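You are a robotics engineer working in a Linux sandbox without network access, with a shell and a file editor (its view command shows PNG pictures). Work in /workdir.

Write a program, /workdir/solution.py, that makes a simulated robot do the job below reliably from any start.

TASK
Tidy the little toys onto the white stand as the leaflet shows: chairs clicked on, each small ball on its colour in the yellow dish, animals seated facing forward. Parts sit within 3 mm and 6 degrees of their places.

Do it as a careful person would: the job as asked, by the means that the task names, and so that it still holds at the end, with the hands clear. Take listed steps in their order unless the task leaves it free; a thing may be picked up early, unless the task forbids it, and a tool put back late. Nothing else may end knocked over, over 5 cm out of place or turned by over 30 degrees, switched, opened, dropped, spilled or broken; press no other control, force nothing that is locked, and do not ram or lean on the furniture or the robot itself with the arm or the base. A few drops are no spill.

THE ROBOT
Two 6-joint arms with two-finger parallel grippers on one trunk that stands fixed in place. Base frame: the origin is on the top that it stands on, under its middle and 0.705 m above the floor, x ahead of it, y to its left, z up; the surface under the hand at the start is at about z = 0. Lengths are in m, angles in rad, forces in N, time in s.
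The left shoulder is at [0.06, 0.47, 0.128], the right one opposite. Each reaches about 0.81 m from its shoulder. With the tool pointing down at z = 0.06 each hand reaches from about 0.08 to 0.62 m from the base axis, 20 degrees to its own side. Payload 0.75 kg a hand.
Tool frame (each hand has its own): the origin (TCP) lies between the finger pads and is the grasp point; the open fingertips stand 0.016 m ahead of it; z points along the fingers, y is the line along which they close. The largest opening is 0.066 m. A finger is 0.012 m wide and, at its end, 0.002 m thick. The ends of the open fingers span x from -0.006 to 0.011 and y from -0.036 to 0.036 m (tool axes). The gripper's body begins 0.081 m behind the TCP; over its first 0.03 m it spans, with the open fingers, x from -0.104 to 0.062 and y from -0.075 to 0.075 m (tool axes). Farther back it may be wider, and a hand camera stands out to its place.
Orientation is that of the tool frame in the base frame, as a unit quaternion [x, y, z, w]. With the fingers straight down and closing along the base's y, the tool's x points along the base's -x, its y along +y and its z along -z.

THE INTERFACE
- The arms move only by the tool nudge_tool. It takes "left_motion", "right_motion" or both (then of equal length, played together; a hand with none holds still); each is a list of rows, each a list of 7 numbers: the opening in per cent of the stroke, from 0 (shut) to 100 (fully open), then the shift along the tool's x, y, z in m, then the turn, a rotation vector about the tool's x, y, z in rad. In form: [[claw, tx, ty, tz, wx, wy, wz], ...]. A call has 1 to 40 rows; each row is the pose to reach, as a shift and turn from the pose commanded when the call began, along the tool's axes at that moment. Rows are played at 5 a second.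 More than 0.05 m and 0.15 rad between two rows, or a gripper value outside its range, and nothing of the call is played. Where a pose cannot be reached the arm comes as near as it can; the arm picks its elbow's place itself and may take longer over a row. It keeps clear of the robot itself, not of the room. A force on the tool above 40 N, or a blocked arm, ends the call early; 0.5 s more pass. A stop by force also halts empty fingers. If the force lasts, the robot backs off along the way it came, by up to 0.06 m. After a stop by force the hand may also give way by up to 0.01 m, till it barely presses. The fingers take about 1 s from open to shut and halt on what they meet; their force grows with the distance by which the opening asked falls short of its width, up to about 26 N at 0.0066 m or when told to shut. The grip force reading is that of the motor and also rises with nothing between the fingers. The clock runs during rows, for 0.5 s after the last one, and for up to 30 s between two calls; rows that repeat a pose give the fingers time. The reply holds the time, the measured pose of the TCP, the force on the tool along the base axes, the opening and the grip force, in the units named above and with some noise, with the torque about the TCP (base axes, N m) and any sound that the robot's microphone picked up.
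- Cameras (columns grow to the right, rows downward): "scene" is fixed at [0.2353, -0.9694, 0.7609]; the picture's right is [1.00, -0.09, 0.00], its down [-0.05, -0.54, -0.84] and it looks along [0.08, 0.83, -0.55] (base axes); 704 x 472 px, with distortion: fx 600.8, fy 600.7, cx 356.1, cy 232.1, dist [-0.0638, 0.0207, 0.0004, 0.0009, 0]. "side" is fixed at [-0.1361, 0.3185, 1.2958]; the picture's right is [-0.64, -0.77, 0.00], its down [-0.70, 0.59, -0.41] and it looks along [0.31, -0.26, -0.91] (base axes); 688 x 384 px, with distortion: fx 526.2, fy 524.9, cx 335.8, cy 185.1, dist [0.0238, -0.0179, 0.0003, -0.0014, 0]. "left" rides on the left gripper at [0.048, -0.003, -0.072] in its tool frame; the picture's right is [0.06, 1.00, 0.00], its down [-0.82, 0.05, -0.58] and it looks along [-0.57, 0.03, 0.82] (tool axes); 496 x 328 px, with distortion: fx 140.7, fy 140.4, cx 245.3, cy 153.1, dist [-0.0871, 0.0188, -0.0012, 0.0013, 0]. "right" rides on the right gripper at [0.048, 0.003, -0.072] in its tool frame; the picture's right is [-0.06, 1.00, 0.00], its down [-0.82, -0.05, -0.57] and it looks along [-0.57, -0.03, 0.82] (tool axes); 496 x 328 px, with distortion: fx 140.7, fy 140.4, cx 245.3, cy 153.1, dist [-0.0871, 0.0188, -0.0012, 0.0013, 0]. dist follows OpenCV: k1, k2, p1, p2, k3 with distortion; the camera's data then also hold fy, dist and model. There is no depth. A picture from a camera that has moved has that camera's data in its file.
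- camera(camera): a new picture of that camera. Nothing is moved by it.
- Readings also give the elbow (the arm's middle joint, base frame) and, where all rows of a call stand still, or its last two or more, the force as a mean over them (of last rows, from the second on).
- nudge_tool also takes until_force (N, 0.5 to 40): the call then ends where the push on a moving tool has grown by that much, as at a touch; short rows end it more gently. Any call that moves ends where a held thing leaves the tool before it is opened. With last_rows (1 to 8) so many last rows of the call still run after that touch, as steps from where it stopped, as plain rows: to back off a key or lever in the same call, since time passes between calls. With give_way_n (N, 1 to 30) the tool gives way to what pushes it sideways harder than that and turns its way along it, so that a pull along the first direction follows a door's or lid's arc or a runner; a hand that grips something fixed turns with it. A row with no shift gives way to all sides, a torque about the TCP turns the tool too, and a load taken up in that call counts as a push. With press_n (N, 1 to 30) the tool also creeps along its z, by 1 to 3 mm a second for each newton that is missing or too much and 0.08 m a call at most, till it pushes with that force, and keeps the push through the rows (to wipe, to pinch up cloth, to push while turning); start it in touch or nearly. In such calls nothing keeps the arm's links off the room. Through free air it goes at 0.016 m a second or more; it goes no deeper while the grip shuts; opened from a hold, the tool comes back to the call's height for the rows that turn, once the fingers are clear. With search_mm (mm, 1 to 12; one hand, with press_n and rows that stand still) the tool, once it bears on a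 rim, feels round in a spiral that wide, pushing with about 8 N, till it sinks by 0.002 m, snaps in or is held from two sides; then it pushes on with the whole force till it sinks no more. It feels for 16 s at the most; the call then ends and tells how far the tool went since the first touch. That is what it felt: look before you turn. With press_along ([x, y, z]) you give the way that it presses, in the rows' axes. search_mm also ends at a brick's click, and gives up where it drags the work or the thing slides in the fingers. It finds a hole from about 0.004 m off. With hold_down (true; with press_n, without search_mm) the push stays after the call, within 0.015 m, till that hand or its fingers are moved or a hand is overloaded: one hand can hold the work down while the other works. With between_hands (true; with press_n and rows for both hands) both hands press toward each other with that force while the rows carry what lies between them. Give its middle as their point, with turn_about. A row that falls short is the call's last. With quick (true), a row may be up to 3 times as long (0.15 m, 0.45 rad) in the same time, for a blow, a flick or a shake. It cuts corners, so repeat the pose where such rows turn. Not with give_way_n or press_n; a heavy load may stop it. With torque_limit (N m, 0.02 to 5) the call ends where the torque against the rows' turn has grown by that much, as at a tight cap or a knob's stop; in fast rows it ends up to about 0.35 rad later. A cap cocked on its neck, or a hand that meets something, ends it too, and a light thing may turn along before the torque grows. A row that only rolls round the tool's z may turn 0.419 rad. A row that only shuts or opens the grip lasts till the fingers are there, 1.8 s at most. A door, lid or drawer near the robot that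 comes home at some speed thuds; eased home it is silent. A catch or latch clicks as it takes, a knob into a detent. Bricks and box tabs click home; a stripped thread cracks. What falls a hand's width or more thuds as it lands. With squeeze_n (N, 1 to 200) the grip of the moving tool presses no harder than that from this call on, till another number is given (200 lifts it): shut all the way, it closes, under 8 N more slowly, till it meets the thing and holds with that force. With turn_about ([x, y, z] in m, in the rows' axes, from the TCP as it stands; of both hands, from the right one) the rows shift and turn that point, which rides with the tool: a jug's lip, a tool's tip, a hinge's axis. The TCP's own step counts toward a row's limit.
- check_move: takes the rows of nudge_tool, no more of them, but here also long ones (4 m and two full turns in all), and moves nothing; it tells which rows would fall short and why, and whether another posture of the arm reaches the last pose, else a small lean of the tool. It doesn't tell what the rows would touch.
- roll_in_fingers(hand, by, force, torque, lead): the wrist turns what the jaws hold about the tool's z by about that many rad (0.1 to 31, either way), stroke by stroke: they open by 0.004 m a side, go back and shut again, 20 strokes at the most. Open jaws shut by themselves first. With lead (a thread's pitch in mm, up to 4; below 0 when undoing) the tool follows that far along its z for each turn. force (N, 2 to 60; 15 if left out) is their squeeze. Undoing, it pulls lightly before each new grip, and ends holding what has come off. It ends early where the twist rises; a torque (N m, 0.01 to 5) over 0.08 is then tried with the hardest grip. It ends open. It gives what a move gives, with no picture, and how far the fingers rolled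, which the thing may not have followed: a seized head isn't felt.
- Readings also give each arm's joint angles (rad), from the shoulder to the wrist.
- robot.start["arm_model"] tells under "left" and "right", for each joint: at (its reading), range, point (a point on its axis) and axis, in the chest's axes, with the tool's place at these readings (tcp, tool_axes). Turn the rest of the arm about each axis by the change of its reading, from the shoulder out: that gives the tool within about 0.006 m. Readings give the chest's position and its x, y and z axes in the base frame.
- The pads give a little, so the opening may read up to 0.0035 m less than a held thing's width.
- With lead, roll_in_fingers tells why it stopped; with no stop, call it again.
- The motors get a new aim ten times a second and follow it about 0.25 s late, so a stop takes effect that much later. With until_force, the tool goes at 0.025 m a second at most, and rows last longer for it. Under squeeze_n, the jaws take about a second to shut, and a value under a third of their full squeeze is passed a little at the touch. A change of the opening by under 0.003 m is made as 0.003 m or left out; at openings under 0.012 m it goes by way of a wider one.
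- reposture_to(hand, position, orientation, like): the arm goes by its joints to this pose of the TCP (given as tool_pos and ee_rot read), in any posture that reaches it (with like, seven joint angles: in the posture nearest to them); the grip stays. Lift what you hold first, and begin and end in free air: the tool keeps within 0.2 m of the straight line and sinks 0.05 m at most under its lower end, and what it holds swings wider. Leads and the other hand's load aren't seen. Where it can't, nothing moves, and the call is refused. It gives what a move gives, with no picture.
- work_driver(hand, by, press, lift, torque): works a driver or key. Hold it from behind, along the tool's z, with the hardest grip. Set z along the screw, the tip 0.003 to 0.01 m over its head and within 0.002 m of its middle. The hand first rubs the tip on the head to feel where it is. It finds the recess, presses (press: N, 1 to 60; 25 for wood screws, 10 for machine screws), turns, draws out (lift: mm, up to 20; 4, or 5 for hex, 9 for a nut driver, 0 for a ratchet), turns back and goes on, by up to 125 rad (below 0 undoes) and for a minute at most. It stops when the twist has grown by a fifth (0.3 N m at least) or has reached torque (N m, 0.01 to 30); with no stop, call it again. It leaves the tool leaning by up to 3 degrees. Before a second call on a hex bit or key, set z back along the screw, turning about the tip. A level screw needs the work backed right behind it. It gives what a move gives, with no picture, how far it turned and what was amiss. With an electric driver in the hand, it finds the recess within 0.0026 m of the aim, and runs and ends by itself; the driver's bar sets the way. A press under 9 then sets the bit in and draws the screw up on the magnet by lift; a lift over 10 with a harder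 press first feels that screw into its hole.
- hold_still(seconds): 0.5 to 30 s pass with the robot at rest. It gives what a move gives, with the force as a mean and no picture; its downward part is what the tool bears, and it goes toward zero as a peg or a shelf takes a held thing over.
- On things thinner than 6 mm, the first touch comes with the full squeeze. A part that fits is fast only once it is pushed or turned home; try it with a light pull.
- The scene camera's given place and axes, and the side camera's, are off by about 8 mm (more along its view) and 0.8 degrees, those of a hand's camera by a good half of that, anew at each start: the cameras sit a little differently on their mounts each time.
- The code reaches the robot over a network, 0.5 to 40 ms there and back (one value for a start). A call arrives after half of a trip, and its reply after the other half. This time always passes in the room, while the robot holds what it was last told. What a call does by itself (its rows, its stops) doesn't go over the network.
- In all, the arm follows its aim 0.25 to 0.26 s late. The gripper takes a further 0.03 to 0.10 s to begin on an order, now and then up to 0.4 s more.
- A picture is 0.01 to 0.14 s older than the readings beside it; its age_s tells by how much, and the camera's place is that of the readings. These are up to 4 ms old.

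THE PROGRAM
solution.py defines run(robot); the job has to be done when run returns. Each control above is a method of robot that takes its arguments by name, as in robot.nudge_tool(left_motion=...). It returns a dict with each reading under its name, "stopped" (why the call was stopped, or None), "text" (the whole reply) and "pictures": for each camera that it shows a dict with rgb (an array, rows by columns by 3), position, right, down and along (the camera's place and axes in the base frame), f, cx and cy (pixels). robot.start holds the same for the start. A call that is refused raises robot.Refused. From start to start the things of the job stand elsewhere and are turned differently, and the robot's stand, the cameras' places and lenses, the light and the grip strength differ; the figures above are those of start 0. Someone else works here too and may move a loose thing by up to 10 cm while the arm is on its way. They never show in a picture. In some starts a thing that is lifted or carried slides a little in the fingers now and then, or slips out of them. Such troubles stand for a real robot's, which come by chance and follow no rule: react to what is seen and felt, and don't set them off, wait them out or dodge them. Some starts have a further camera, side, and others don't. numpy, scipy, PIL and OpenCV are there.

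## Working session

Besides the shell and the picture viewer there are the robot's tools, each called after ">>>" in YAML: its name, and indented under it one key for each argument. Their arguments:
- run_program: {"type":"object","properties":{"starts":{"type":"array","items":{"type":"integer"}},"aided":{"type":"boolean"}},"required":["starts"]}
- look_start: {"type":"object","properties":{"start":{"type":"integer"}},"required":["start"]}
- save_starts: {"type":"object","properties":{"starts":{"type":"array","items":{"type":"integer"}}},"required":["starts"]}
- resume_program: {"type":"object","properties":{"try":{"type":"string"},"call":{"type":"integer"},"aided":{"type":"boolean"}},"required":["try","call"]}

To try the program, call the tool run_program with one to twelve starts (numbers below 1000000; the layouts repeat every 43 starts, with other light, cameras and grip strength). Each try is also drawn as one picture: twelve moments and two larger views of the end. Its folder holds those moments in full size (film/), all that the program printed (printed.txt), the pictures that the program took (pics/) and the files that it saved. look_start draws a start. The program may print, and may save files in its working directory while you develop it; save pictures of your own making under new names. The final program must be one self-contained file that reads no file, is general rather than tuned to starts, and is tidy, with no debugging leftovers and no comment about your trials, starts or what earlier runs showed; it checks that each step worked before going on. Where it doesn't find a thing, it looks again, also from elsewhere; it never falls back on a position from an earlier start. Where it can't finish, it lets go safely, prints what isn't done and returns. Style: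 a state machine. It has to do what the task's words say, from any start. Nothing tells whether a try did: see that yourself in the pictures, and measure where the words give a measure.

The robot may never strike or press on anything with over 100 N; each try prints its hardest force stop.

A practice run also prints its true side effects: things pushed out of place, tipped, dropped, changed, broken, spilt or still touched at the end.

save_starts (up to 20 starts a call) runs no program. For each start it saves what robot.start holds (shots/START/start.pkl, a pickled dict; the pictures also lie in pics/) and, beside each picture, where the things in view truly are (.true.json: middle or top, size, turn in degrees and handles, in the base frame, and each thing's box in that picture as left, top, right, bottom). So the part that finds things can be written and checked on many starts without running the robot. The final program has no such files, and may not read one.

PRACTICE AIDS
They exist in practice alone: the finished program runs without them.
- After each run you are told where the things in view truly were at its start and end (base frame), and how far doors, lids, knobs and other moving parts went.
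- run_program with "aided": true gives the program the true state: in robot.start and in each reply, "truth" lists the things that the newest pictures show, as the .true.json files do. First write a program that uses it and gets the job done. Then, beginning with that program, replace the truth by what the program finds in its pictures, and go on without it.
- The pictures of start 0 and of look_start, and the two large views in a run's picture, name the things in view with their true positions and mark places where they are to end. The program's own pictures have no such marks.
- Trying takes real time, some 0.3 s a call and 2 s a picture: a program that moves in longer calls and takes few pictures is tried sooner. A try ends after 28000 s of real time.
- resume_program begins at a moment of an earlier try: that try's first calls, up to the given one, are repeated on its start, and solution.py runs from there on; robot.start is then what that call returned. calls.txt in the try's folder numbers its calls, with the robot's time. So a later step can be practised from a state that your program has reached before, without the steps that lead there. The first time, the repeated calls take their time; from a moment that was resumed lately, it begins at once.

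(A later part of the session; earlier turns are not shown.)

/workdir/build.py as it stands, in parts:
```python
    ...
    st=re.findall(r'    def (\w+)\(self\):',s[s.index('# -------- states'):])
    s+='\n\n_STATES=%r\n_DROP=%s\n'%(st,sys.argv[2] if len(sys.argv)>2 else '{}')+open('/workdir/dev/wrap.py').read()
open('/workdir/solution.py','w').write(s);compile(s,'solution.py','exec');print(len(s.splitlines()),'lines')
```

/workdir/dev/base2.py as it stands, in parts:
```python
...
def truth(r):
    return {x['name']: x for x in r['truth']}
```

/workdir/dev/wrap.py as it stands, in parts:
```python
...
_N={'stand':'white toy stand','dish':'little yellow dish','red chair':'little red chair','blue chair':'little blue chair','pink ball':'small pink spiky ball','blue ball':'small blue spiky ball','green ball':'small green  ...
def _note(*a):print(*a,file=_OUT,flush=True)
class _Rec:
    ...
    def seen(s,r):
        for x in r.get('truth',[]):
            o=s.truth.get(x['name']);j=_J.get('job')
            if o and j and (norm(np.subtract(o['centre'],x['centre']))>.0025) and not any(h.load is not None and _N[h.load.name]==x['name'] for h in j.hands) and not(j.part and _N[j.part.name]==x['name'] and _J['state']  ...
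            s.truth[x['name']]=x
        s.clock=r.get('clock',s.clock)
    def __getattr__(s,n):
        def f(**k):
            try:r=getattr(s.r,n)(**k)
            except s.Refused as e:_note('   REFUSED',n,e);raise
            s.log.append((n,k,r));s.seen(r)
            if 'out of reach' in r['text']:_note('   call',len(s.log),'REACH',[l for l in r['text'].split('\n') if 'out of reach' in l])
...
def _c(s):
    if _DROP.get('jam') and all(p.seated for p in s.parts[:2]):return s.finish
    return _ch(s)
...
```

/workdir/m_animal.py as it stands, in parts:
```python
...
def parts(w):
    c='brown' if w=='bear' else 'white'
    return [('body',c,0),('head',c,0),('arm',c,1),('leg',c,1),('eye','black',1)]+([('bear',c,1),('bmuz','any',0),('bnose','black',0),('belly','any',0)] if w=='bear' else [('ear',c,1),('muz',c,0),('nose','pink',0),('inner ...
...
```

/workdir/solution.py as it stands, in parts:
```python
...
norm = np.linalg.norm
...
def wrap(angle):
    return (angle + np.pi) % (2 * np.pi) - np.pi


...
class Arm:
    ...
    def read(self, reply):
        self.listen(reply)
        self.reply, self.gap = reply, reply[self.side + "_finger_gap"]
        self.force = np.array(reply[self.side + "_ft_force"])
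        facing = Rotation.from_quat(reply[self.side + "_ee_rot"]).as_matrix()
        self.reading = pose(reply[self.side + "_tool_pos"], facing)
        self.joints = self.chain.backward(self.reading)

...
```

View /workdir/v/p.png

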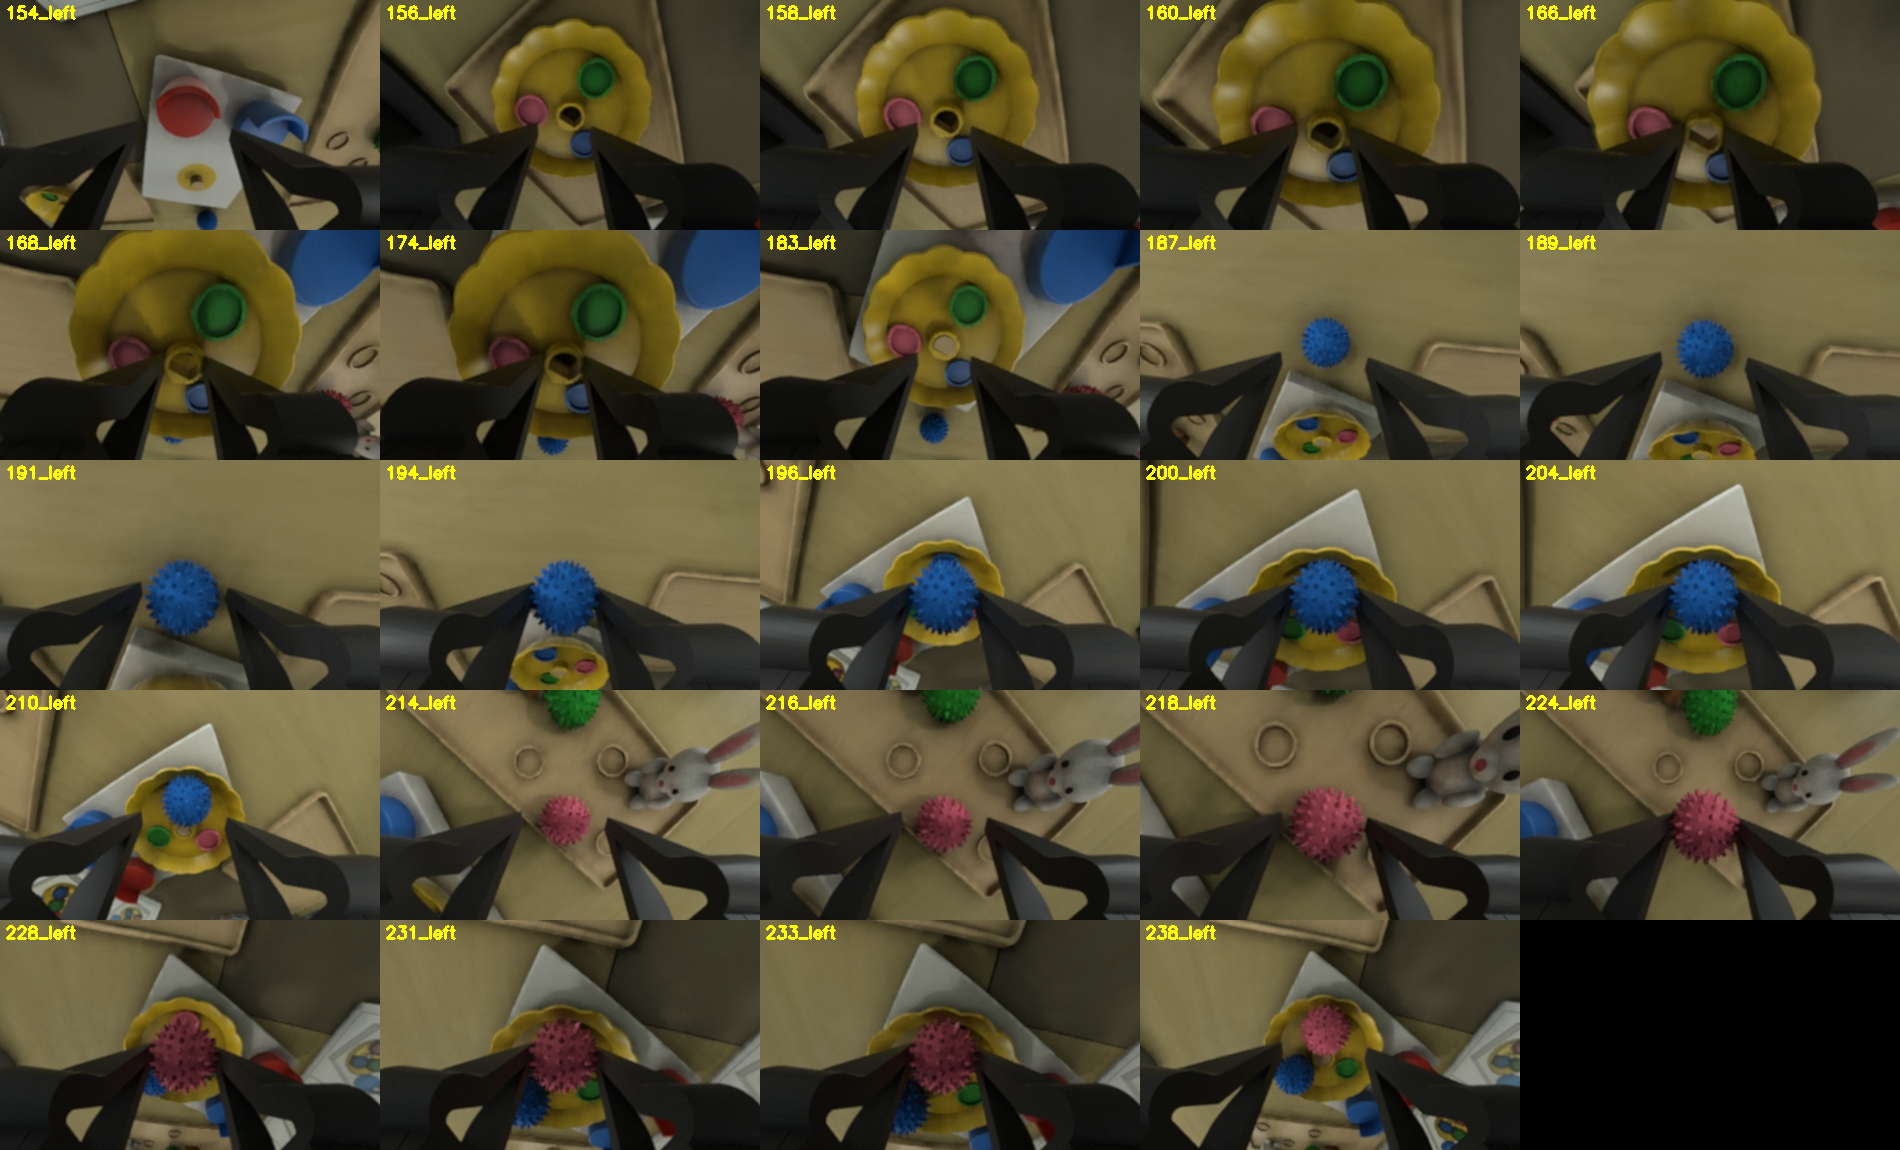

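```bash
cd /workdir && cat src/e_arm.py && cat src/c_models.py
```

```text
# ---------------------------------------------------------------- arms

class Chain:
    """Kinematics of an arm. Joints: heading, shoulder, elbow, forearm roll, wrist pitch, wrist roll."""

    def __init__(self, start, side):
        model = start["arm_model"][side]
        _, shoulder, _, elbow, _, wrist, _ = np.array(model["point"])
        self.shoulder = shoulder + start["chest position"]
        self.upper, self.fore, self.hand = norm(elbow - shoulder), norm(wrist - elbow), norm(model["tcp"] - wrist)
        ahead = np.cross(model["axis"][1], UP)
        self.crook = np.arctan2((elbow - shoulder) @ ahead, (elbow - shoulder)[2]) - model["at"][1]
        self.low, self.high = np.array(model["range"])[[0, 1, 3, 4, 5, 6]].T

    def forward(self, joints):
        heading, shoulder, elbow, forearm, pitch, roll = np.moveaxis(joints, -1, 0)
        upper = about(2, heading) @ about(1, shoulder + self.crook)
        fore = about(2, heading) @ about(1, shoulder + elbow)
        tool = fore @ about(2, forearm) @ about(1, pitch) @ about(2, roll)
        wrist = self.shoulder + self.upper * upper[..., 2] + self.fore * fore[..., 2]
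        return pose(wrist + self.hand * tool[..., 2], tool)

    def backward(self, frames, least_bend=0.0):
        """The joints for tool poses; the elbow keeps its least bend for those out of reach."""
        wrist = frames[..., :3, 3] - self.hand * frames[..., :3, 2] - self.shoulder
        heading, far = np.arctan2(wrist[..., 1], wrist[..., 0]), norm(wrist, axis=-1)
        bend = np.arccos(np.clip((far ** 2 - self.upper ** 2 - self.fore ** 2) / (2 * self.upper * self.fore), -1, 1))
        bend = np.maximum(bend, least_bend)
        upper = np.arccos(wrist[..., 2] / far) - np.arctan2(self.fore * np.sin(bend),
                                                            self.upper + self.fore * np.cos(bend))
        rest = np.swapaxes(about(2, heading) @ about(1, upper + bend), -1, -2) @ frames[..., :3, :3]
        return np.stack([heading, upper - self.crook, bend + self.crook, np.arctan2(rest[..., 1, 2], rest[..., 0, 2]),
                         np.arccos(np.clip(rest[..., 2, 2], -1, 1)), np.arctan2(rest[..., 2, 1], -rest[..., 2, 0])], -1)

    def slopes(self, joints, rider):
        """How each joint shifts and turns a pose that rides with the tool."""
        frames = self.forward(joints + np.vstack([np.zeros(6), 1e-5 * np.eye(6)])) @ rider
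        return offset(frames[1:], frames[0]).T / 1e-5

    def within_reach(self, joints):
        return np.clip(joints, self.low + 0.02, self.high - 0.02)

    def room(self, joints):
        """The least angle by which the joints stay inside their working ranges, and the elbow over the table."""
        low = np.maximum(self.low, [-np.pi, -np.pi, self.crook + 0.3, -1.5, 0.3, -np.pi])
        high = np.minimum(self.high, [np.pi, np.pi, np.pi, 1.5, np.pi, np.pi])
        outward = np.sin(joints[..., 1] + self.crook) * np.sin(joints[..., 0]) * np.sign(self.shoulder[1])
        return np.minimum(np.minimum(joints - low, high - joints).min(-1), 2 * (0.33 - outward))


class Stopped(Exception):
    """A move ended early."""


class Arm:
    """An arm with its calibration, moved so that its joints' friction is made up for."""

    FRICTION = np.array([2.5, 20.0, 6.5, 2.0, 4.0, 3.5]) * 1e-3
    STROKE = 66 * MM

    def __init__(self, robot, side):
        self.robot, self.side, self.chain = robot, side, Chain(robot.start, side)
        self.bias = np.zeros(6)
        self.correct(np.zeros(18))
        self.opening, self.snapped, self.adrift = self.STROKE, False, False
        self.read(robot.start)
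        self.command, self.memory = self.reading, [(self.joints, self.bias)]

    def correct(self, errors):
        """Takes on errors of the joints' readings, of the arm's foot and of the tool's place on the wrist."""
        self.offsets = errors[:6]
        self.base, self.trim = moved(np.eye(4), errors[6:].reshape(2, 6))

    def listen(self, reply):
        self.snapped |= "snap" in str(reply.get("heard", ""))

    def read(self, reply):
        self.listen(reply)
        self.reply, self.gap = reply, reply[self.side + "_finger_gap"]
        self.force = np.array(reply[self.side + "_ft_force"])
        facing = Rotation.from_quat(reply[self.side + "_ee_rot"]).as_matrix()
        self.reading = pose(reply[self.side + "_tool_pos"], facing)
        self.joints = self.chain.backward(self.reading)

    @property
    def tool(self):
        return self.tool_at(self.joints)

    def tool_at(self, joints):
        return self.base @ self.chain.forward(joints + self.offsets) @ self.trim

    def joints_for(self, frames, least_bend=0.0):
        return wrap(self.chain.backward(inverse(self.base) @ frames @ inverse(self.trim), least_bend) - self.offsets)

    def nudge(self, steps, **options):
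        rows = [[100 * self.opening / self.STROKE, *map(float, step)] for step in steps]
        self.read(self.robot.nudge_tool(**{self.side + "_motion": rows}, **options))

    def send(self, commands):
        """Plays joint commands as rows of tool poses, in as many rows and calls as their limits ask for."""
        frames = [self.command]
        for frame in self.chain.forward(np.array(commands)):
            last, step = frames[-1], offset(frame, frames[-1])
            count = int(max(norm(step[:3]) / 0.048, norm(step[3:]) / 0.145)) + 1
            frames += [moved(last, step * (index + 1) / count) for index in range(count)]
        frames = np.array(frames[1:])
        while len(frames):
            rows = []
            for step in inverse(self.command) @ frames[:40]:
                if norm(turn_of(step)) > 2.8 or abs(turn_of(step)[:2]).max() > 1.4:
                    break
                rows.append(offset(step, np.eye(4)))
            self.nudge(rows)
            self.command, frames = frames[len(rows) - 1], frames[len(rows):]
            fell_short = "out of reach" in self.reply["text"] or not is_near(self.reading, self.command, 70, 10)
            if self.reply["stopped"] or fell_short:
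                self.command, self.adrift = self.reading, True
                raise Stopped

    def bias_at(self, joints):
        """What makes up for the joints' sag: nearby as it is now, farther off as it was in like postures."""
        if norm((joints - self.joints)[:3]) < 0.4:
            return self.bias
        postures, biases = map(np.array, zip(*self.memory))
        return np.average(biases, 0, (0.16 + norm((postures - joints)[:, :3], axis=1) ** 2) ** -2)

    def follow(self, path, gain=0.8):
        """Moves through a list of joint angles, takes the strain off the joints and learns their sag by the gain."""
        if self.adrift:
            self.anchor()
        sense, turning, commands = np.zeros(6), self.joints, []
        path = self.chain.within_reach(path)
        biases = np.linspace(self.bias, self.bias_at(path[-1]), len(path))
        for joints, bias in zip(path, biases):
            sense = np.where(abs(joints - turning) > 0.7e-3, np.sign(joints - turning), sense)
            turning = np.where((joints - turning) * sense > 0, joints, turning)
            commands.append(joints + bias + sense * self.FRICTION)
        self.send(commands + [commands[-1]] * 2 + [path[-1] + biases[-1]])
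        self.bias = np.clip(biases[-1] + np.where(sense, gain, gain > 0) * (path[-1] - self.joints), -0.03, 0.03)
        if gain > 0.5:
            self.memory.append((self.joints, self.bias))

    def paced(self, path, pace=0.03):
        """The path in even rows, easing in and out."""
        steps = offset(self.tool_at(path[1:]), self.tool_at(path[:-1]))
        lengths = np.maximum(norm(steps[:, :3], axis=1) / pace, norm(steps[:, 3:], axis=1) / 0.105)
        rows = np.r_[0, np.cumsum(lengths + 1e-9)]
        count = int(1.3 * rows[-1]) + 1
        share = np.arange(1, count + 1) / count
        share -= 0.25 * np.sin(2 * np.pi * share) / (2 * np.pi)
        return np.array([np.interp(share * rows[-1], rows, joint) for joint in path.T]).T

    def go(self, target, pace=0.03):
        """Moves along the straight line to a tool pose nearby."""
        line = moved(self.tool, np.linspace(0, 1, 9)[:, None] * offset(target, self.tool))
        self.follow(self.paced(self.joints_for(line), pace))

    def settle(self, target, rider, level, tries):
        """Whether a pose that rides with the tool gets to where the tool's target would put it, within the level miss.

        The last millimetres are left to the shoulder and the wrist.
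        """
        for left in range(tries, -1, -1):
            miss = offset(target @ rider, self.tool @ rider)
            there = norm(miss[:2]) < level and abs(miss[2]) < MM and norm(miss[3:5]) < 1.5 * DEG > 2 * abs(miss[5])
            if there or not left:
                return there
            if norm(miss[:3]) > 5 * MM or norm(miss[3:5]) > 1.3 * DEG:
                self.go(target, 0.01)
                continue
            weight = np.array([1, 1, 0.6, 0.02, 0.02, 0.05])
            slopes = self.chain.slopes(self.joints + self.offsets, rider)[:, [1, 3, 4, 5]]
            step = np.zeros(6)
            step[[1, 3, 4, 5]] = np.linalg.lstsq(slopes * weight[:, None], miss * weight, rcond=None)[0]
            self.follow([self.joints + step * (abs(step) > [0, 1.5e-3, 0, 1e-3, 1e-3, 6e-3])], 0.4)

    def push(self, target):
        """Moves slowly toward a pose that something may bar."""
        self.follow(self.paced(self.joints_for(np.array([self.tool, target])), 0.003), 0)

    def grip(self, opening, rows=7):
        """Stops pushing where the tool is, and moves the fingers."""
        self.opening = opening
        self.send([self.joints + self.bias] * rows)

    def feel(self):
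        """Presses straight down, feeling about for the hole that its load is to sink into."""
        self.nudge(np.zeros((2, 6)), press_n=10, search_mm=3, press_along=(-self.tool[2, :3]).tolist())
        self.command = self.reading

    def anchor(self):
        """Makes the commanded pose known again after a stop."""
        place, facing, joints = [self.reply[self.side + key] for key in ("_tool_pos", "_ee_rot", "_joint angles")]
        with contextlib.suppress(self.robot.Refused):
            reply = self.robot.reposture_to(hand=self.side, position=place, orientation=facing, like=joints)
            self.command, self.adrift = self.reading, False
            self.read(reply)


# ---------------------------------------------------------------- the toys and the hand
# Each toy's origin lies in the middle of its underside, and its y axis points to its back.

STAND_TOP, SEAT_TOP, CUP_RING, BALL_RADIUS, BALL_SEAT = 27.4, 22.0, 37.0, 22.6, 28.4
CHAIR_PEGS = {"red": (-42.0, 66.0), "blue": (42.0, 66.0)}
DISH_PEG = (0.0, -38.0)
CUPS = {colour: (CUP_RING * np.sin(angle * DEG), CUP_RING * np.cos(angle * DEG))
        for colour, angle in (("blue", 120), ("pink", -120), ("green", 0))}
SQUARE = np.array([(-1, -1), (1, -1), (1, 1), (-1, 1)])


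def block(corners, low, high):
    return [(*corner, z) for corner in corners for z in (low, high)]


def stand_shape():
    shape, corners = Shape(), SQUARE * (80, 105)
    shape.hull("white", block(corners, 0, 25.9))
    for a, b in zip(corners, np.roll(corners, 1, 0)):
        for z, weight in ((25.9, 1.0), (0.3, 0.3)):
            shape.line((*(a + 0.03 * (b - a)), z), (*(b + 0.03 * (a - b)), z), 110, weight)
    for colour, at, radius in (*[(colour, at, 21.7) for colour, at in CHAIR_PEGS.items()], ("yellow", DISH_PEG, 29.7)):
        shape.drum(colour, radius, STAND_TOP - 1, STAND_TOP, at, sides=False)
        shape.edge(arc(radius, STAND_TOP, at))
    for at in CHAIR_PEGS.values():
        corners = 6 * SQUARE + at
        shape.hull("wood", block(corners, STAND_TOP, 38.1))
        for a, b in zip(corners, np.roll(corners, 1, 0)):
            shape.line((*a, STAND_TOP + 1), (*a, 37), 8, 0.5)
            for z, weight in ((38.1, 0.5), (STAND_TOP, 0.3)):
                shape.line((*(a + 0.15 * (b - a)), z), (*(b + 0.15 * (a - b)), z), 10, weight)
    shape.drum("wood", 10, STAND_TOP, 42.7, DISH_PEG, [(0, -1, 0, 6 - DISH_PEG[1])])
    shape.edge(arc(10, 42.7, DISH_PEG, 125, 40), 0.5)
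    shape.line((-7, DISH_PEG[1] - 6, 42.7), (7, DISH_PEG[1] - 6, 42.7), 10, 0.5)
    return shape.done()


def chair_shape(colour):
    shape, outer, inner, top, half = Shape(), 27.8, 23.8, 45.9, 68.8
    shape.drum(colour, outer, 0, SEAT_TOP)
    cuts = np.linspace(-half, half, 11) * DEG
    for a, b in zip(cuts, cuts[1:]):
        planes = [(-np.sin((a + b) / 2), -np.cos((a + b) / 2), 0, 0.07 - inner),
                  (-np.cos(a - 0.002), np.sin(a - 0.002), 0, 0), (np.cos(b + 0.002), -np.sin(b + 0.002), 0, 0)]
        shape.drum(colour, outer, SEAT_TOP, top, planes=planes, sides=a == cuts[0], half=half)
    shape.rim(arc(outer, 0, count=170), 1.5, -1.5)
    shape.rim(arc(outer, SEAT_TOP, half=178 - half) * [1, -1, 1], 1.6, 1.6)
    shape.rim(arc(outer, top, half=half - 2, count=80), 0.55, 0.55)
    shape.rim(arc(inner, top, half=half - 2, count=70), -0.55, 0.55)
    for end in arc(1, 0, half=half, count=2):
        for radius in (inner, outer):
            shape.line(end * radius + UP * (SEAT_TOP + 1), end * radius + UP * (top - 2))
        shape.line(end * (inner + 1) + UP * top, end * (outer - 1) + UP * top, 3)
    return shape.done()


def dish_shape():
    shape, floor, cup, hub = Shape(), 4.4, 8.8, 16.0
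    shape.drum("yellow", 56, 0, floor, sides=False)
    scallops = 65.6 + 2.26 * abs(np.sin(np.linspace(0, 16 * np.pi, 321)))
    rim = arc(1, 0, count=321) * scallops[:, None] + UP * 23.2
    shape.edge(rim)
    for first in range(0, 320, 20):
        ends = unit(rim[[first, first + 20]] * [1, 1, 0])
        shape.hull("yellow", np.vstack([rim[first:first + 21:5], 56 * ends, 53 * ends + UP * floor]))
    for colour, at in CUPS.items():
        shape.drum(colour, 15.85, floor, cup, at, sides=False)
        for z in (floor, cup):
            shape.edge(arc(15.85, z, at, count=100))
    shape.drum("yellow", 13.2, floor, hub)
    shape.edge(arc(13.2, hub, count=70), 0.6)
    shape.drum("any", 10, hub - 1, hub + 0.05, planes=[(0, -1, 0, 6)], sides=False)
    shape.edge(arc(10, hub, half=122, count=50), 0.6)
    shape.line((-7, -6, hub), (7, -6, hub), 12, 0.6)
    return shape.done()


def ball_shape(colour):
    """A ball's origin is its centre."""
    shape = Shape()
    shape.oval(colour, (0, 0, 0), [BALL_RADIUS] * 3)
    return shape.done()


def animal_shape(fur, features):
    """Ovals by colour, centre, radii and turn; those off the middle come in pairs."""
    shape = Shape()
    for colour, centre, radii, (pitch, roll, yaw) in [
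            (fur, (0, 5, 18.1), (19.1, 16.5, 23.3), (0, 0, 0)),
            (fur, (0, 3.2, 53.3), (18.4, 16.3, 16), (0, 0, 0)),
            (fur, (16.3, -2.7, 26.1), (5.6, 7.6, 11.1), (-16.6, 3.8, 6.2)),
            (fur, (11.5, -10.5, 7), (7.6, 11.5, 6.9), (1.7, 1.5, 13.8)),
            ("black", (8.1, -12.3, 57.9), (1.6, 1.8, 1.6), (0, 0, 0)), *features]:
        for side in (1, -1) if centre[0] else (1,):
            shape.oval(colour, np.multiply(centre, (side, 1, 1)), radii, (pitch, side * roll, side * yaw))
    return shape.done()


BEAR = [("brown", (13.9, 3.5, 67.8), (6.1, 3.7, 6), (0, 0, 0)),
        ("any", (0, -12, 49.2), (7.9, 4.8, 5.6), (0, 0, 0)),
        ("black", (0, -16.6, 51.4), (2.1, 1.8, 1.3), (0, 0, 0)),
        ("any", (0, -8, 20.6), (10.5, 3.6, 14.8), (0, 0, 0))]
RABBIT = [("white", (8.6, 4.4, 79.7), (5.3, 3.5, 15.5), (0, 8.1, 0)),
          ("white", (0, -12.9, 50.1), (7.6, 3.6, 3.1), (0, 0, 0)),
          ("pink", (0, -16.9, 51.3), (2.2, 1.8, 1.4), (0, 0, 0)),
          ("pink", (8.4, 2.1, 77.9), (3.3, 1.5, 11.1), (3.7, 7.4, 0))]


def finger_shape(gap):
    """Both fingers in the tool's frame."""
    shape = Shape()
    for side in (-1, 1):
        def place(points):
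            return (np.array(points, float) + (0, gap / MM / 2, 0)) * (1, side, 1)

        tip = place([(8.6, 0, 16.5), (8.6, 1.5, 16.5), (-1.4, 0, 16.5), (-1.4, 1.5, 16.5)])
        root = place([(24, 4, -44), (19.6, 26.25, -39), (-27.6, 7.4, -56), (-27.6, 24, -56),
                      (15, 9, -60), (15, 24, -60)])
        shape.hull("black", np.vstack([tip, root]))
        knuckle = [(22, 4, -40), (28, 5, -47), (28, 8, -55), (21, 9, -60),
                   (20, 10, -80), (-24, 10, -80), (-24, 10, -58)]
        shape.hull("black", place(knuckle + [(x, 25, z) for x, _, z in knuckle]))
        for a, b in zip(tip[:3], root):
            shape.line(a + 0.03 * (b - a), a + 0.85 * (b - a), 70)
        shape.line(tip[0] + 0.15 * (tip[2] - tip[0]), tip[0] + 0.85 * (tip[2] - tip[0]), 8, 3)
    return shape.done()
```

```bash
cd /workdir && cp -r src src_v28 && cp solution.py solution_v28.py && python - <<'EOF'
import re
p='dev/wrap.py';s=open(p).read()
s=s.replace("""            s.truth[x['name']]=x
        s.clock""","""            s.truth[x['name']]=x
        T=s.truth
        if _N['dish'] in T and _N['stand'] in T:
            d,st=T[_N['dish']],T[_N['stand']];now=(d['yaw'],st['yaw'],tuple(st['centre'][:2]))
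            if now!=_J.get('dishyaw') and norm(np.subtract(d['centre'],st['centre'])[:2])<.06:_note('   DISHYAW call',len(s.log),'dish',d['yaw'],d['centre'],'stand',st['yaw'],st['centre'])
            _J['dishyaw']=now
        s.clock""")
s=s.replace("""    if _DROP.get('jam') and all""","""    if _DROP.get('dish') and all(p.seated for p in s.parts[:6]):return s.finish
    if _DROP.get('jam') and all""")
open(p,'w').write(s)
EOF
python build.py dev "{'dish':1}" && tail -3 solution.py | cut -c1-200; cat build.py
```

```text
1856 lines
        for p in j.parts if j else ():_note('FINAL',p.name,'tries',p.tries,p.seated,_rel(j,p))
        _note('EVENTS',_J['ev'])
        import resource;_note('END real %.0f s, cpu %.0f s, clock %.0f, %.0f MB'%(time.time()-t,time.process_time(),robot.clock,resource.getrusage(0).ru_maxrss/1e3),resource.getrlimit(resource.RLIMIT_
import glob,sys,re
s=''.join(open(f).read() for f in sorted(glob.glob('/workdir/src/*.py')))
if 'dev' in sys.argv:
    st=re.findall(r'    def (\w+)\(self\):',s[s.index('# -------- states'):])
    s+='\n\n_STATES=%r\n_DROP=%s\n'%(st,sys.argv[2] if len(sys.argv)>2 else '{}')+open('/workdir/dev/wrap.py').read()
open('/workdir/solution.py','w').write(s);compile(s,'solution.py','exec');print(len(s.splitlines()),'lines')
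```

>>> run_program:
  starts: [1074,1038]
  aided: true

```text
start 1074: the program crashed; ended at 429 s after 202 calls; force stops 0; side effects: corner dish is still touched; picture: runs/032_start1074/film.png
truly, at the start (base frame, m): white toy stand middle [0.374, 0.057, 0.022], turned -115.0 degrees; little yellow dish middle [0.28, 0.375, 0.017], turned -65.0 degrees; small pink spiky ball middle [0.284, -0.126, 0.029], turned -31.0 degrees; small blue spiky ball middle [0.198, 0.075, 0.024], turned 3.0 degrees; small green spiky ball middle [0.352, -0.205, 0.029], turned 132.0 degrees; little brown bear middle [0.405, -0.203, 0.042], turned -75.0 degrees; little white rabbit middle [0.245, -0.21, 0.052], turned 150.0 degrees; little red chair middle [0.324, 0.245, 0.028], turned -78.0 degrees; little blue chair middle [0.159, 0.23, 0.023], turned -47.0 degrees; tray of little toys middle [0.35, -0.172, 0.007], turned -90.0 degrees; green stacking ring middle [0.365, -0.315, 0.009], turned -90.0 degrees; yellow stacking ring middle [0.5, -0.325, 0.061], turned -90.0 degrees; orange stacking ring middle [0.5, -0.325, 0.043], turned -90.0 degrees; blue stacking ring middle [0.285, -0.37, 0.009], turned -90.0 degrees; red stacking ring middle [0.5, -0.325, 0.025], turned -90.0 degrees; ring stacker middle [0.5, -0.325, 0.072], turned -90.0 degrees
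truly, at the end (base frame, m): white toy stand middle [0.373, 0.058, 0.022], turned -114.0 degrees; little yellow dish middle [0.279, 0.376, 0.059], turned -64.0 degrees; small pink spiky ball middle [0.284, -0.126, 0.029], turned -31.0 degrees; small blue spiky ball middle [0.198, 0.075, 0.024], turned 3.0 degrees; small green spiky ball middle [0.352, -0.205, 0.029], turned 132.0 degrees; little brown bear middle [0.405, -0.203, 0.042], turned -75.0 degrees; little white rabbit middle [0.245, -0.21, 0.052], turned 150.0 degrees; little red chair middle [0.45, 0.07, 0.05], turned -114.0 degrees; little blue chair middle [0.416, -0.007, 0.05], turned -114.0 degrees; tray of little chairs middle [0.28, 0.325, 0.007], turned -90.0 degrees; teal fish ball middle [0.478, 0.384, 0.052], turned -90.0 degrees; blue stacking ring middle [0.285, -0.37, 0.009], turned -90.0 degrees; red cube block middle [0.33, -0.44, 0.016], turned -90.0 degrees; blue cylinder block middle [0.308, -0.493, 0.019], turned -73.0 degrees; clear scalloped dish middle [0.531, 0.408, 0.015], turned -90.0 degrees; pink and blue spiky ball middle [0.536, 0.469, 0.059], turned 13.0 degrees
truly, parts that move: shape sorter lid turns from 0 (shut) to 115 (open) degrees: -0 at the start, -0 to -0 on the way, -0 at the end; left birch drawer slides from 0 (shut) to 304 (open) mm: 0 at the start, 0 to 0 on the way, 0 at the end; top grey drawer slides from 0 (shut) to 296 (open) mm: 0 at the start, 0 to 0 on the way, 0 at the end
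Traceback (most recent call last):
  File "solution.py", line 1851, in run
    _J['state']='';j=Job(robot);_J['job']=j;j.run()
                                            ~~~~~^^
  File "solution.py", line 1288, in run
    state = state()
  File "solution.py", line 1781, in g
    r=f(s)
  File "solution.py", line 1614, in carry
    self.travel(self.target(part.rise))
    ~~~~~~~~~~~^^^^^^^^^^^^^^^^^^^^^^^^
  File "solution.py", line 1821, in _t
    share=_DROP[h.load.name].pop(0)
          ^^^^^^^^^^^^^^^^^^^^^^
AttributeError: 'int' object has no attribute 'pop'

start 1038: the program crashed; ended at 336 s after 126 calls; force stops 0; side effects: corner dish is still touched; picture: runs/032_start1038/film.png
truly, at the start (base frame, m): white toy stand middle [0.343, 0.033, 0.022], turned -172.0 degrees; little yellow dish middle [0.28, 0.375, 0.017], turned -65.0 degrees; small pink spiky ball middle [0.434, -0.135, 0.029], turned -92.0 degrees; small blue spiky ball middle [0.29, -0.202, 0.03], turned -90.0 degrees; small green spiky ball middle [0.35, -0.142, 0.03], turned -90.0 degrees; little brown bear middle [0.405, -0.203, 0.042], turned -75.0 degrees; little white rabbit middle [0.483, 0.074, 0.047], turned -89.0 degrees; little red chair middle [0.19, 0.138, 0.023], turned 90.0 degrees; little blue chair middle [0.236, 0.245, 0.028], turned -110.0 degrees; tray of little toys middle [0.35, -0.172, 0.007], turned -90.0 degrees; tray of little chairs middle [0.28, 0.325, 0.007], turned -90.0 degrees; green stacking ring middle [0.365, -0.315, 0.009], turned -90.0 degrees; yellow stacking ring middle [0.5, -0.325, 0.061], turned -90.0 degrees; teal fish ball middle [0.478, 0.384, 0.052], turned -90.0 degrees; orange stacking ring middle [0.5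, -0.325, 0.043], turned -90.0 degrees; blue stacking ring middle [0.285, -0.37, 0.009], turned -90.0 degrees
truly, at the end (base frame, m): white toy stand middle [0.345, 0.03, 0.022], turned -172.0 degrees; little yellow dish middle [0.281, 0.377, 0.061], turned -65.0 degrees; small pink spiky ball middle [0.434, -0.135, 0.029], turned -92.0 degrees; small blue spiky ball middle [0.29, -0.202, 0.03], turned -90.0 degrees; small green spiky ball middle [0.35, -0.142, 0.03], turned -90.0 degrees; little brown bear middle [0.405, -0.203, 0.042], turned -75.0 degrees; little white rabbit middle [0.483, 0.074, 0.047], turned -89.0 degrees; little red chair middle [0.395, -0.03, 0.05], turned -172.0 degrees; little blue chair middle [0.312, -0.041, 0.05], turned -172.0 degrees; tray of little chairs middle [0.28, 0.325, 0.007], turned -90.0 degrees; teal fish ball middle [0.478, 0.384, 0.052], turned -90.0 degrees; blue stacking ring middle [0.285, -0.37, 0.009], turned -90.0 degrees; red cube block middle [0.33, -0.44, 0.016], turned -90.0 degrees; clear scalloped dish middle [0.531, 0.408, 0.015], turned -90.0 degrees; blue cylinder block middle [0.308, -0.493, 0.019], turned -73.0 degrees; pink and blue spiky ball middle [0.536, 0.469, 0.059], turned 13.0 degrees
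truly, parts that move: shape sorter lid turns from 0 (shut) to 115 (open) degrees: -0 at the start, -0 to -0 on the way, -0 at the end
Traceback (most recent call last):
  File "solution.py", line 1851, in run
    _J['state']='';j=Job(robot);_J['job']=j;j.run()
                                            ~~~~~^^
  File "solution.py", line 1288, in run
    state = state()
  File "solution.py", line 1781, in g
    r=f(s)
  File "solution.py", line 1614, in carry
    self.travel(self.target(part.rise))
    ~~~~~~~~~~~^^^^^^^^^^^^^^^^^^^^^^^^
  File "solution.py", line 1821, in _t
    share=_DROP[h.load.name].pop(0)
          ^^^^^^^^^^^^^^^^^^^^^^
AttributeError: 'int' object has no attribute 'pop'
```

```bash
cd /workdir && sed -i "s/_DROP.get('dish') and all/_DROP.get('early') and all/" dev/wrap.py && python build.py dev "{'early':1}" && sed -n '1,200p' runs/032_start1074/notes.txt | cut -c1-190 | grep -v "settle True" | head -120
```

```text
1856 lines
SURVEY   call 0 t 0
   sightings [10, 7] [1.8 1.9 1.9 2.1 2.2 2.3 2.5 2.6 2.7 2.8 2.9 3.1 3.2 3.5 4.1 4.6 4.7]
   fit dish sc 0.69 sup 0.85 n 694 (array([274.2, 374.2,   5.6]), 1) 
   fit blue chair sc 0.78 sup 0.87 n 217 (array([152.4, 229. ,   0.8]), 0) 
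   fit blue chair sc 0.45 sup 0.60 n 93 (array([ 277.2, -367.7,    3.7]), 0) 
   fit red chair sc 0.68 sup 0.81 n 168 (array([318. , 244.4,   6.2]), 0) 
   fit blue ball sc 0.81 sup 0.87 n 157 (array([190.2,  74.5,  23.7]), 0) 
   fit blue ball sc 0.37 sup 0.49 n 11 (array([559.9, 592.9,  31.1]), 0) 
   fit pink ball sc 0.74 sup 0.86 n 132 (array([ 276.4, -127.4,   28.3]), 0) 
   fit green ball sc 0.69 sup 0.80 n 110 (array([ 344.9, -207.1,   28.1]), 0) 
   fit rabbit sc 0.63 sup 0.74 n 299 (array([ 237.6, -212.7,    3.6]), 0) 
   fit bear sc 0.49 sup 0.67 n 141 (array([ 399. , -206. ,    4.2]), 0) 
   missing []
PLAN blue chair right call 46 t 130
   grip lean 12 head -100 stopover None
APPROACH blue chair left call 47 t 164
   fit blue chair sc 0.89 sup 0.96 n 119 [ 0.9 -0.5  0.4 -0.2 -0.2  1.2] 
   fit blue chair sc 0.88 sup 0.96 n 131 [ 0.4 -0.4 -0.2 -0.2  0.1 -0.3] 
   fit blue chair sc 0.86 sup 0.93 n 150 [-0.3 -0.  -0.2 -0.2 -0.   0.9] 
GRASP blue chair left call 54 t 178
   gap 54.3
CARRY blue chair left call 56 t 185
   fit blue chair sc 0.86 sup 0.93 n 140 [ 0.4 -0.3 -0.3 -0.1 -0.4 -0.3] 
LOWER blue chair left call 58 t 193
   fit blue chair sc 0.87 sup 0.94 n 148 [ 0.5  0.1 -0.2  0.2 -0.8 -0.3] EST [-1.  -0.6 50.5  0.4  0.4 -0. ] TRUE [-1.3  0.4 48.6] yaw 0 tilt 1
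   fit blue chair sc 0.88 sup 0.95 n 152 [ 0.1 -0.   0.1 -0.  -0.1 -0.1] EST [ 0.1  0.4 16.8  0.1  0.3 -0.2] TRUE [-0.4  0.9 16.6] yaw 0 tilt 1
   settle False 4 [-1.2  0.7 -2.9  0.8  0.4 -0.1]
   fit blue chair sc 0.87 sup 0.94 n 148 [ 0.1 -0.1 -0.  -0.3 -0.5  0.2] EST [-0.1 -1.2 10.3 -0.1  0.5  0. ] TRUE [-0.4  0.9  9.6] yaw 0 tilt 1
ENGAGE blue chair left call 70 t 208
   push from [-0.1 -0.1  8.3  0.4 -0.5 -0. ] to [ 0.2 -0.3  3.7 -0.2  0.1 -0. ] f [ 3.3 -5.  -0.7]
   call 72 HEARD snap STOPPED stopped in row 2 (left hand): it sank and bears again, or is held from two sides; the commanded pose is now the measured one
   FEEL to [ 0.6 -1.3 -0.5 -0.6 -0.5  0.1] ['the left tool went since the first touch: [0.0, -0.0002, -0.0006]', 'stopped in row 2 (left hand): it sank and bears again, or is held from two s
   fit blue chair sc 0.88 sup 0.95 n 149 [-0.   0.2 -0.4  0.6 -0.3 -0.1] 
   stand True [ 0.7 -1.3 -0.3 -0.  -0.   0.1]
PRESS blue chair left call 73 t 213
RELEASE blue chair left call 73 t 213
   fit blue chair sc 0.90 sup 0.97 n 111  EST [ 0.   0.  -0.4  0.6  0.1 -0.5] TRUE [ 0.1 -0.  -0.4] yaw 0 tilt 0
PLAN red chair left call 77 t 219
   grip lean 6 head -80 stopover None
APPROACH red chair left call 77 t 219
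   fit red chair sc 0.81 sup 0.93 n 89 [-0.  -1.2 -0.9 -0.  -0.1  1. ] 
   fit red chair sc 0.77 sup 0.91 n 99 [ 0.1  0.1  0.2 -0.1 -0.2  0.7] 
   fit red chair sc 0.73 sup 0.95 n 108 [ 0.3 -0.2  0.7 -0.1 -0.4 -0.2] 
GRASP red chair left call 83 t 228
   gap 54.5
CARRY red chair left call 85 t 235
   fit red chair sc 0.68 sup 0.90 n 105 [-0.1 -0.6  0.1 -0.2 -0.  -0.3] 
LOWER red chair left call 87 t 241
   fit red chair sc 0.74 sup 0.90 n 124 [ 0.1  0.4 -0.4  0.8 -0.2 -0.3] EST [-0.2  0.9 51.1  0.1  0.5 -0.5] TRUE [-1.4  0.9 50.6] yaw 0 tilt 1
   settle False 4 [ 0.1 -1.3 -0.5 -0.3 -0.1  0.1]
   fit red chair sc 0.76 sup 0.95 n 145 [ 0.1 -0.2  0.1 -0.3 -0.2 -0.2] EST [ 1.3  0.8 15.8  0.5 -0.3 -0.1] TRUE [-0.   0.5 14.6] yaw 1 tilt 1
   settle False 4 [ 0.2 -0.3  1.2 -0.4 -0.3 -0.1]
   fit red chair sc 0.78 sup 0.95 n 144 [ 0.  -0.   0.1 -0.1  0.1  0. ] EST [ 0.3  0.3 14.4  0.4 -0.4 -0. ] TRUE [-0.   0.5 13.6] yaw 0 tilt 1
   settle False 4 [-0.1 -0.5 -1.2  0.   0.1 -0. ]
   fit red chair sc 0.77 sup 0.94 n 146 [ 0.  -0.  -0.   0.  -0.1  0.3] EST [ 0.5  0.2 12.   0.   0.   0.3] TRUE [-0.   0.5 10.6] yaw 1 tilt 1
ENGAGE red chair left call 106 t 264
   push from [-0.4 -0.3  7.5 -0.2 -0.2  0. ] to [ 0.1 -1.   6.8 -0.5 -0.4 -0.2] f [-2.4  1.1  0.2]
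   call 108 HEARD None STOPPED stopped in row 2 (left hand): it sank and bears again, or is held from two sides; the commanded pose is now the measured one
   FEEL to [ 2.5  0.4  6.1 -2.1 -2.5  0.6] ['the left tool went since the first touch: [0.0023, 0.0013, -0.0054]', 'stopped in row 2 (left hand): it sank and bears again, or is held from two
   fit red chair sc 0.53 sup 0.68 n 79 [-3.2  0.8  1.   1.1  4.1 -0.6] 
PRESS red chair left call 109 t 272
   push from [ 2.1 -0.1 11.2 -1.   1.6 -0.3] to [ 2.  -0.8 10.5 -0.2 -0.5  0.1] f [ 3.6 -5.6 11.1]
RETRY red chair left call 110 t 274
CARRY red chair left call 111 t 276
   fit red chair sc 0.52 sup 0.66 n 81 [-0.3 -0.  -0.2 -0.6  0.6 -1.1] 
LOWER red chair left call 113 t 279
   fit red chair sc 0.53 sup 0.68 n 81 [-0.9  0.1 -1.3 -0.8 -1.2 -3.4] EST [ 0.3 -1.1 48.4  1.1 -0.1 -3.2] TRUE [-0.9  5.8 41.6] yaw 2 tilt 19
   fit red chair sc 0.60 sup 0.75 n 89 [-0.2 -0.3 -0.1 -2.2 -0.  -1.2] EST [ 0.2  0.1 16.2  0.8 -2.2 -1. ] TRUE [-1.7  7.6  9.6] yaw 6 tilt 20
ENGAGE red chair left call 121 t 288
   push from [ 0.  -0.4  7.9 -0.1  0.2 -0.2] to [ 0.4 -0.9  1.8 -0.1 -0.5 -0.1] f [ 0.5  0.1 -0.6]
PRESS red chair left call 122 t 290
   push from [ 0.4 -0.9 10.5 -0.1 -0.5 -0.1] to [ 1.  -0.8 10.1 -0.4 -0.9 -0.2] f [-6.1  7.6  5.4]
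   push from [ 1.  -0.8 15.1 -0.4 -0.9 -0.2] to [ 1.  -0.7 14.9 -0.6 -1.1 -0.3] f [-6.1  7.9  8.4]
   fit red chair sc 0.57 sup 0.71 n 85 [ 0.2  0.1  0.4  0.4 -0.1  0.9] 
RETRY red chair left call 125 t 295
CARRY red chair left call 126 t 297
   fit red chair sc 0.58 sup 0.73 n 87 [ 0.1 -0.1 -0.  -0.7 -0.8  1.9] 
LOWER red chair left call 128 t 300
   fit red chair sc 0.62 sup 0.78 n 83 [-0.  -0.  -0.1 -0.4  0.3 -0.8] EST [ 1.1 -0.1 53.7  0.3 -0.7 -0.7] TRUE [ 1.   8.8 45.6] yaw 4 tilt 24
   settle False 4 [ 0.6  0.1 -1.5 -0.   0.1  0.1]
   fit red chair sc 0.60 sup 0.76 n 87 [ 0.1  0.   0.1  0.4 -0.   0.1] EST [-0.3  0.5 14.8 -0.2  0.3  0.2] TRUE [-0.3  9.3  6.6] yaw 5 tilt 24
ENGAGE red chair left call 138 t 313
   push from [-0.2 -0.3  8.   0.4  0.5  0. ] to [ 1.3 -1.   2.7 -0.3 -0.5 -0. ] f [-2.8  3.  -2.2]
PRESS red chair left call 139 t 314
   push from [ 1.3 -1.  11.4 -0.3 -0.5 -0. ] to [ 2.  -1.3 10.  -0.7 -1.  -0. ] f [ 0.8 -0.7  6.4]
   push from [ 2.  -1.3 15.  -0.7 -1.  -0. ] to [ 2.  -1.2 14.8 -0.8 -1.3 -0. ] f [-6.7  7.1  5.5]
   fit red chair sc 0.63 sup 0.79 n 90 [-0.3 -0.   0.2 -0.7 -0.4  2.3] 
RETRY red chair left call 142 t 319
CARRY red chair left call 143 t 321
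   fit red chair sc 0.62 sup 0.78 n 87 [-0.1  0.1 -0.1  0.9  0.5 -0.7] 
LOWER red chair left call 145 t 324
   fit red chair sc 0.62 sup 0.78 n 80 [ 0.1 -0.1  0.  -0.6  0.2  0.7] EST [ 0.5 -0.  52.   0.1 -0.5  0.3] TRUE [ 0.5  7.5 44.6] yaw 3 tilt 22
   fit red chair sc 0.62 sup 0.78 n 85 [-0.   0.1 -0.   0.7 -0.9 -1.1] EST [ 0.2 -0.2 16.9  0.5  1.1 -1.2] TRUE [0.5 7.5 9.6] yaw 2 tilt 22
ENGAGE red chair left call 152 t 333
   push from [-0.9 -0.5  9.   0.7 -0.8 -0. ] to [ 0.5 -0.4  1.2 -0.1 -0.2 -0.1] f [-5.   6.3 -4.2]
PRESS red chair left call 153 t 335
   push from [ 0.5 -0.4  9.9 -0.1 -0.2 -0.1] to [ 0.6 -0.4  9.4 -0.3 -0.7 -0.2] f [ 4.6 -7.5 10.8]
   push from [ 0.6 -0.4 14.4 -0.3 -0.7 -0.2] to [ 0.6 -0.3 14.3 -0.6 -0.8  0. ] f [-3.   1.2 11. ]
   fit red chair sc 0.60 sup 0.76 n 86 [-0.2  0.2  0.2  0.4  0.3  1.1] 
RETRY red chair left call 156 t 339
CARRY red chair left call 157 t 342
   fit red chair sc 0.58 sup 0.73 n 86 [-0.  -0.  -0.   0.   0.4 -0.7] 
   to stopover [140.   0.   0.]
LOWER red chair left call 159 t 351
   fit red chair sc 0.55 sup 0.70 n 77 [ 0.1 -0.  -0.1 -0.4 -0.5  2.9] EST [ 185.8 -246.6   20.7    1.1   -1.3  117.2] TRUE [ 178.7 -252.5   14.6] yaw 117 tilt 20
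   push from [ 0.7 -0.  12.4  0.  -0.4  0.3] to [ 0.7 -1.2  6.1 -0.6 -0.2 -0.1] f [-1.   5.2 -1.1]
RELEASE red chair left call 162 t 356
   fit red chair sc 0.78 sup 0.93 n 82  EST [ 185.  -248.9  -29.    -0.2   -0.3  113.8] TRUE [ 184.6 -251.   -27.4] yaw 114 tilt 0
PLAN red chair left call 166 t 361
   grip lean 6 head -70 stopover None
APPROACH red chair left call 166 t 361
   fit red chair sc 0.84 sup 0.94 n 95 [-0.3  3.2 -2.4  0.2  0.3 -0.7] 
   fit red chair sc 0.84 sup 0.94 n 111 [0.1 0.2 0.  0.3 0.2 0.3] 
   fit red chair sc 0.83 sup 0.95 n 135 [0.2 0.3 0.4 0.4 0.2 0. ] 
GRASP red chair left call 172 t 368
   gap 54.8
CARRY red chair left call 174 t 375
   fit red chair sc 0.81 sup 0.92 n 127 [ 0.4  0.1 -0.1  0.4 -0.2 -0.4] 
LOWER red chair left call 176 t 382
   fit red chair sc 0.69 sup 0.88 n 134 [-0.2 -0.1 -0.1 -0.   0.2 -0. ] EST [ 0.8 -0.2 50.6  0.1 -0.1  0. ] TRUE [ 0.6 -0.1 50.6] yaw 0 tilt 1
```

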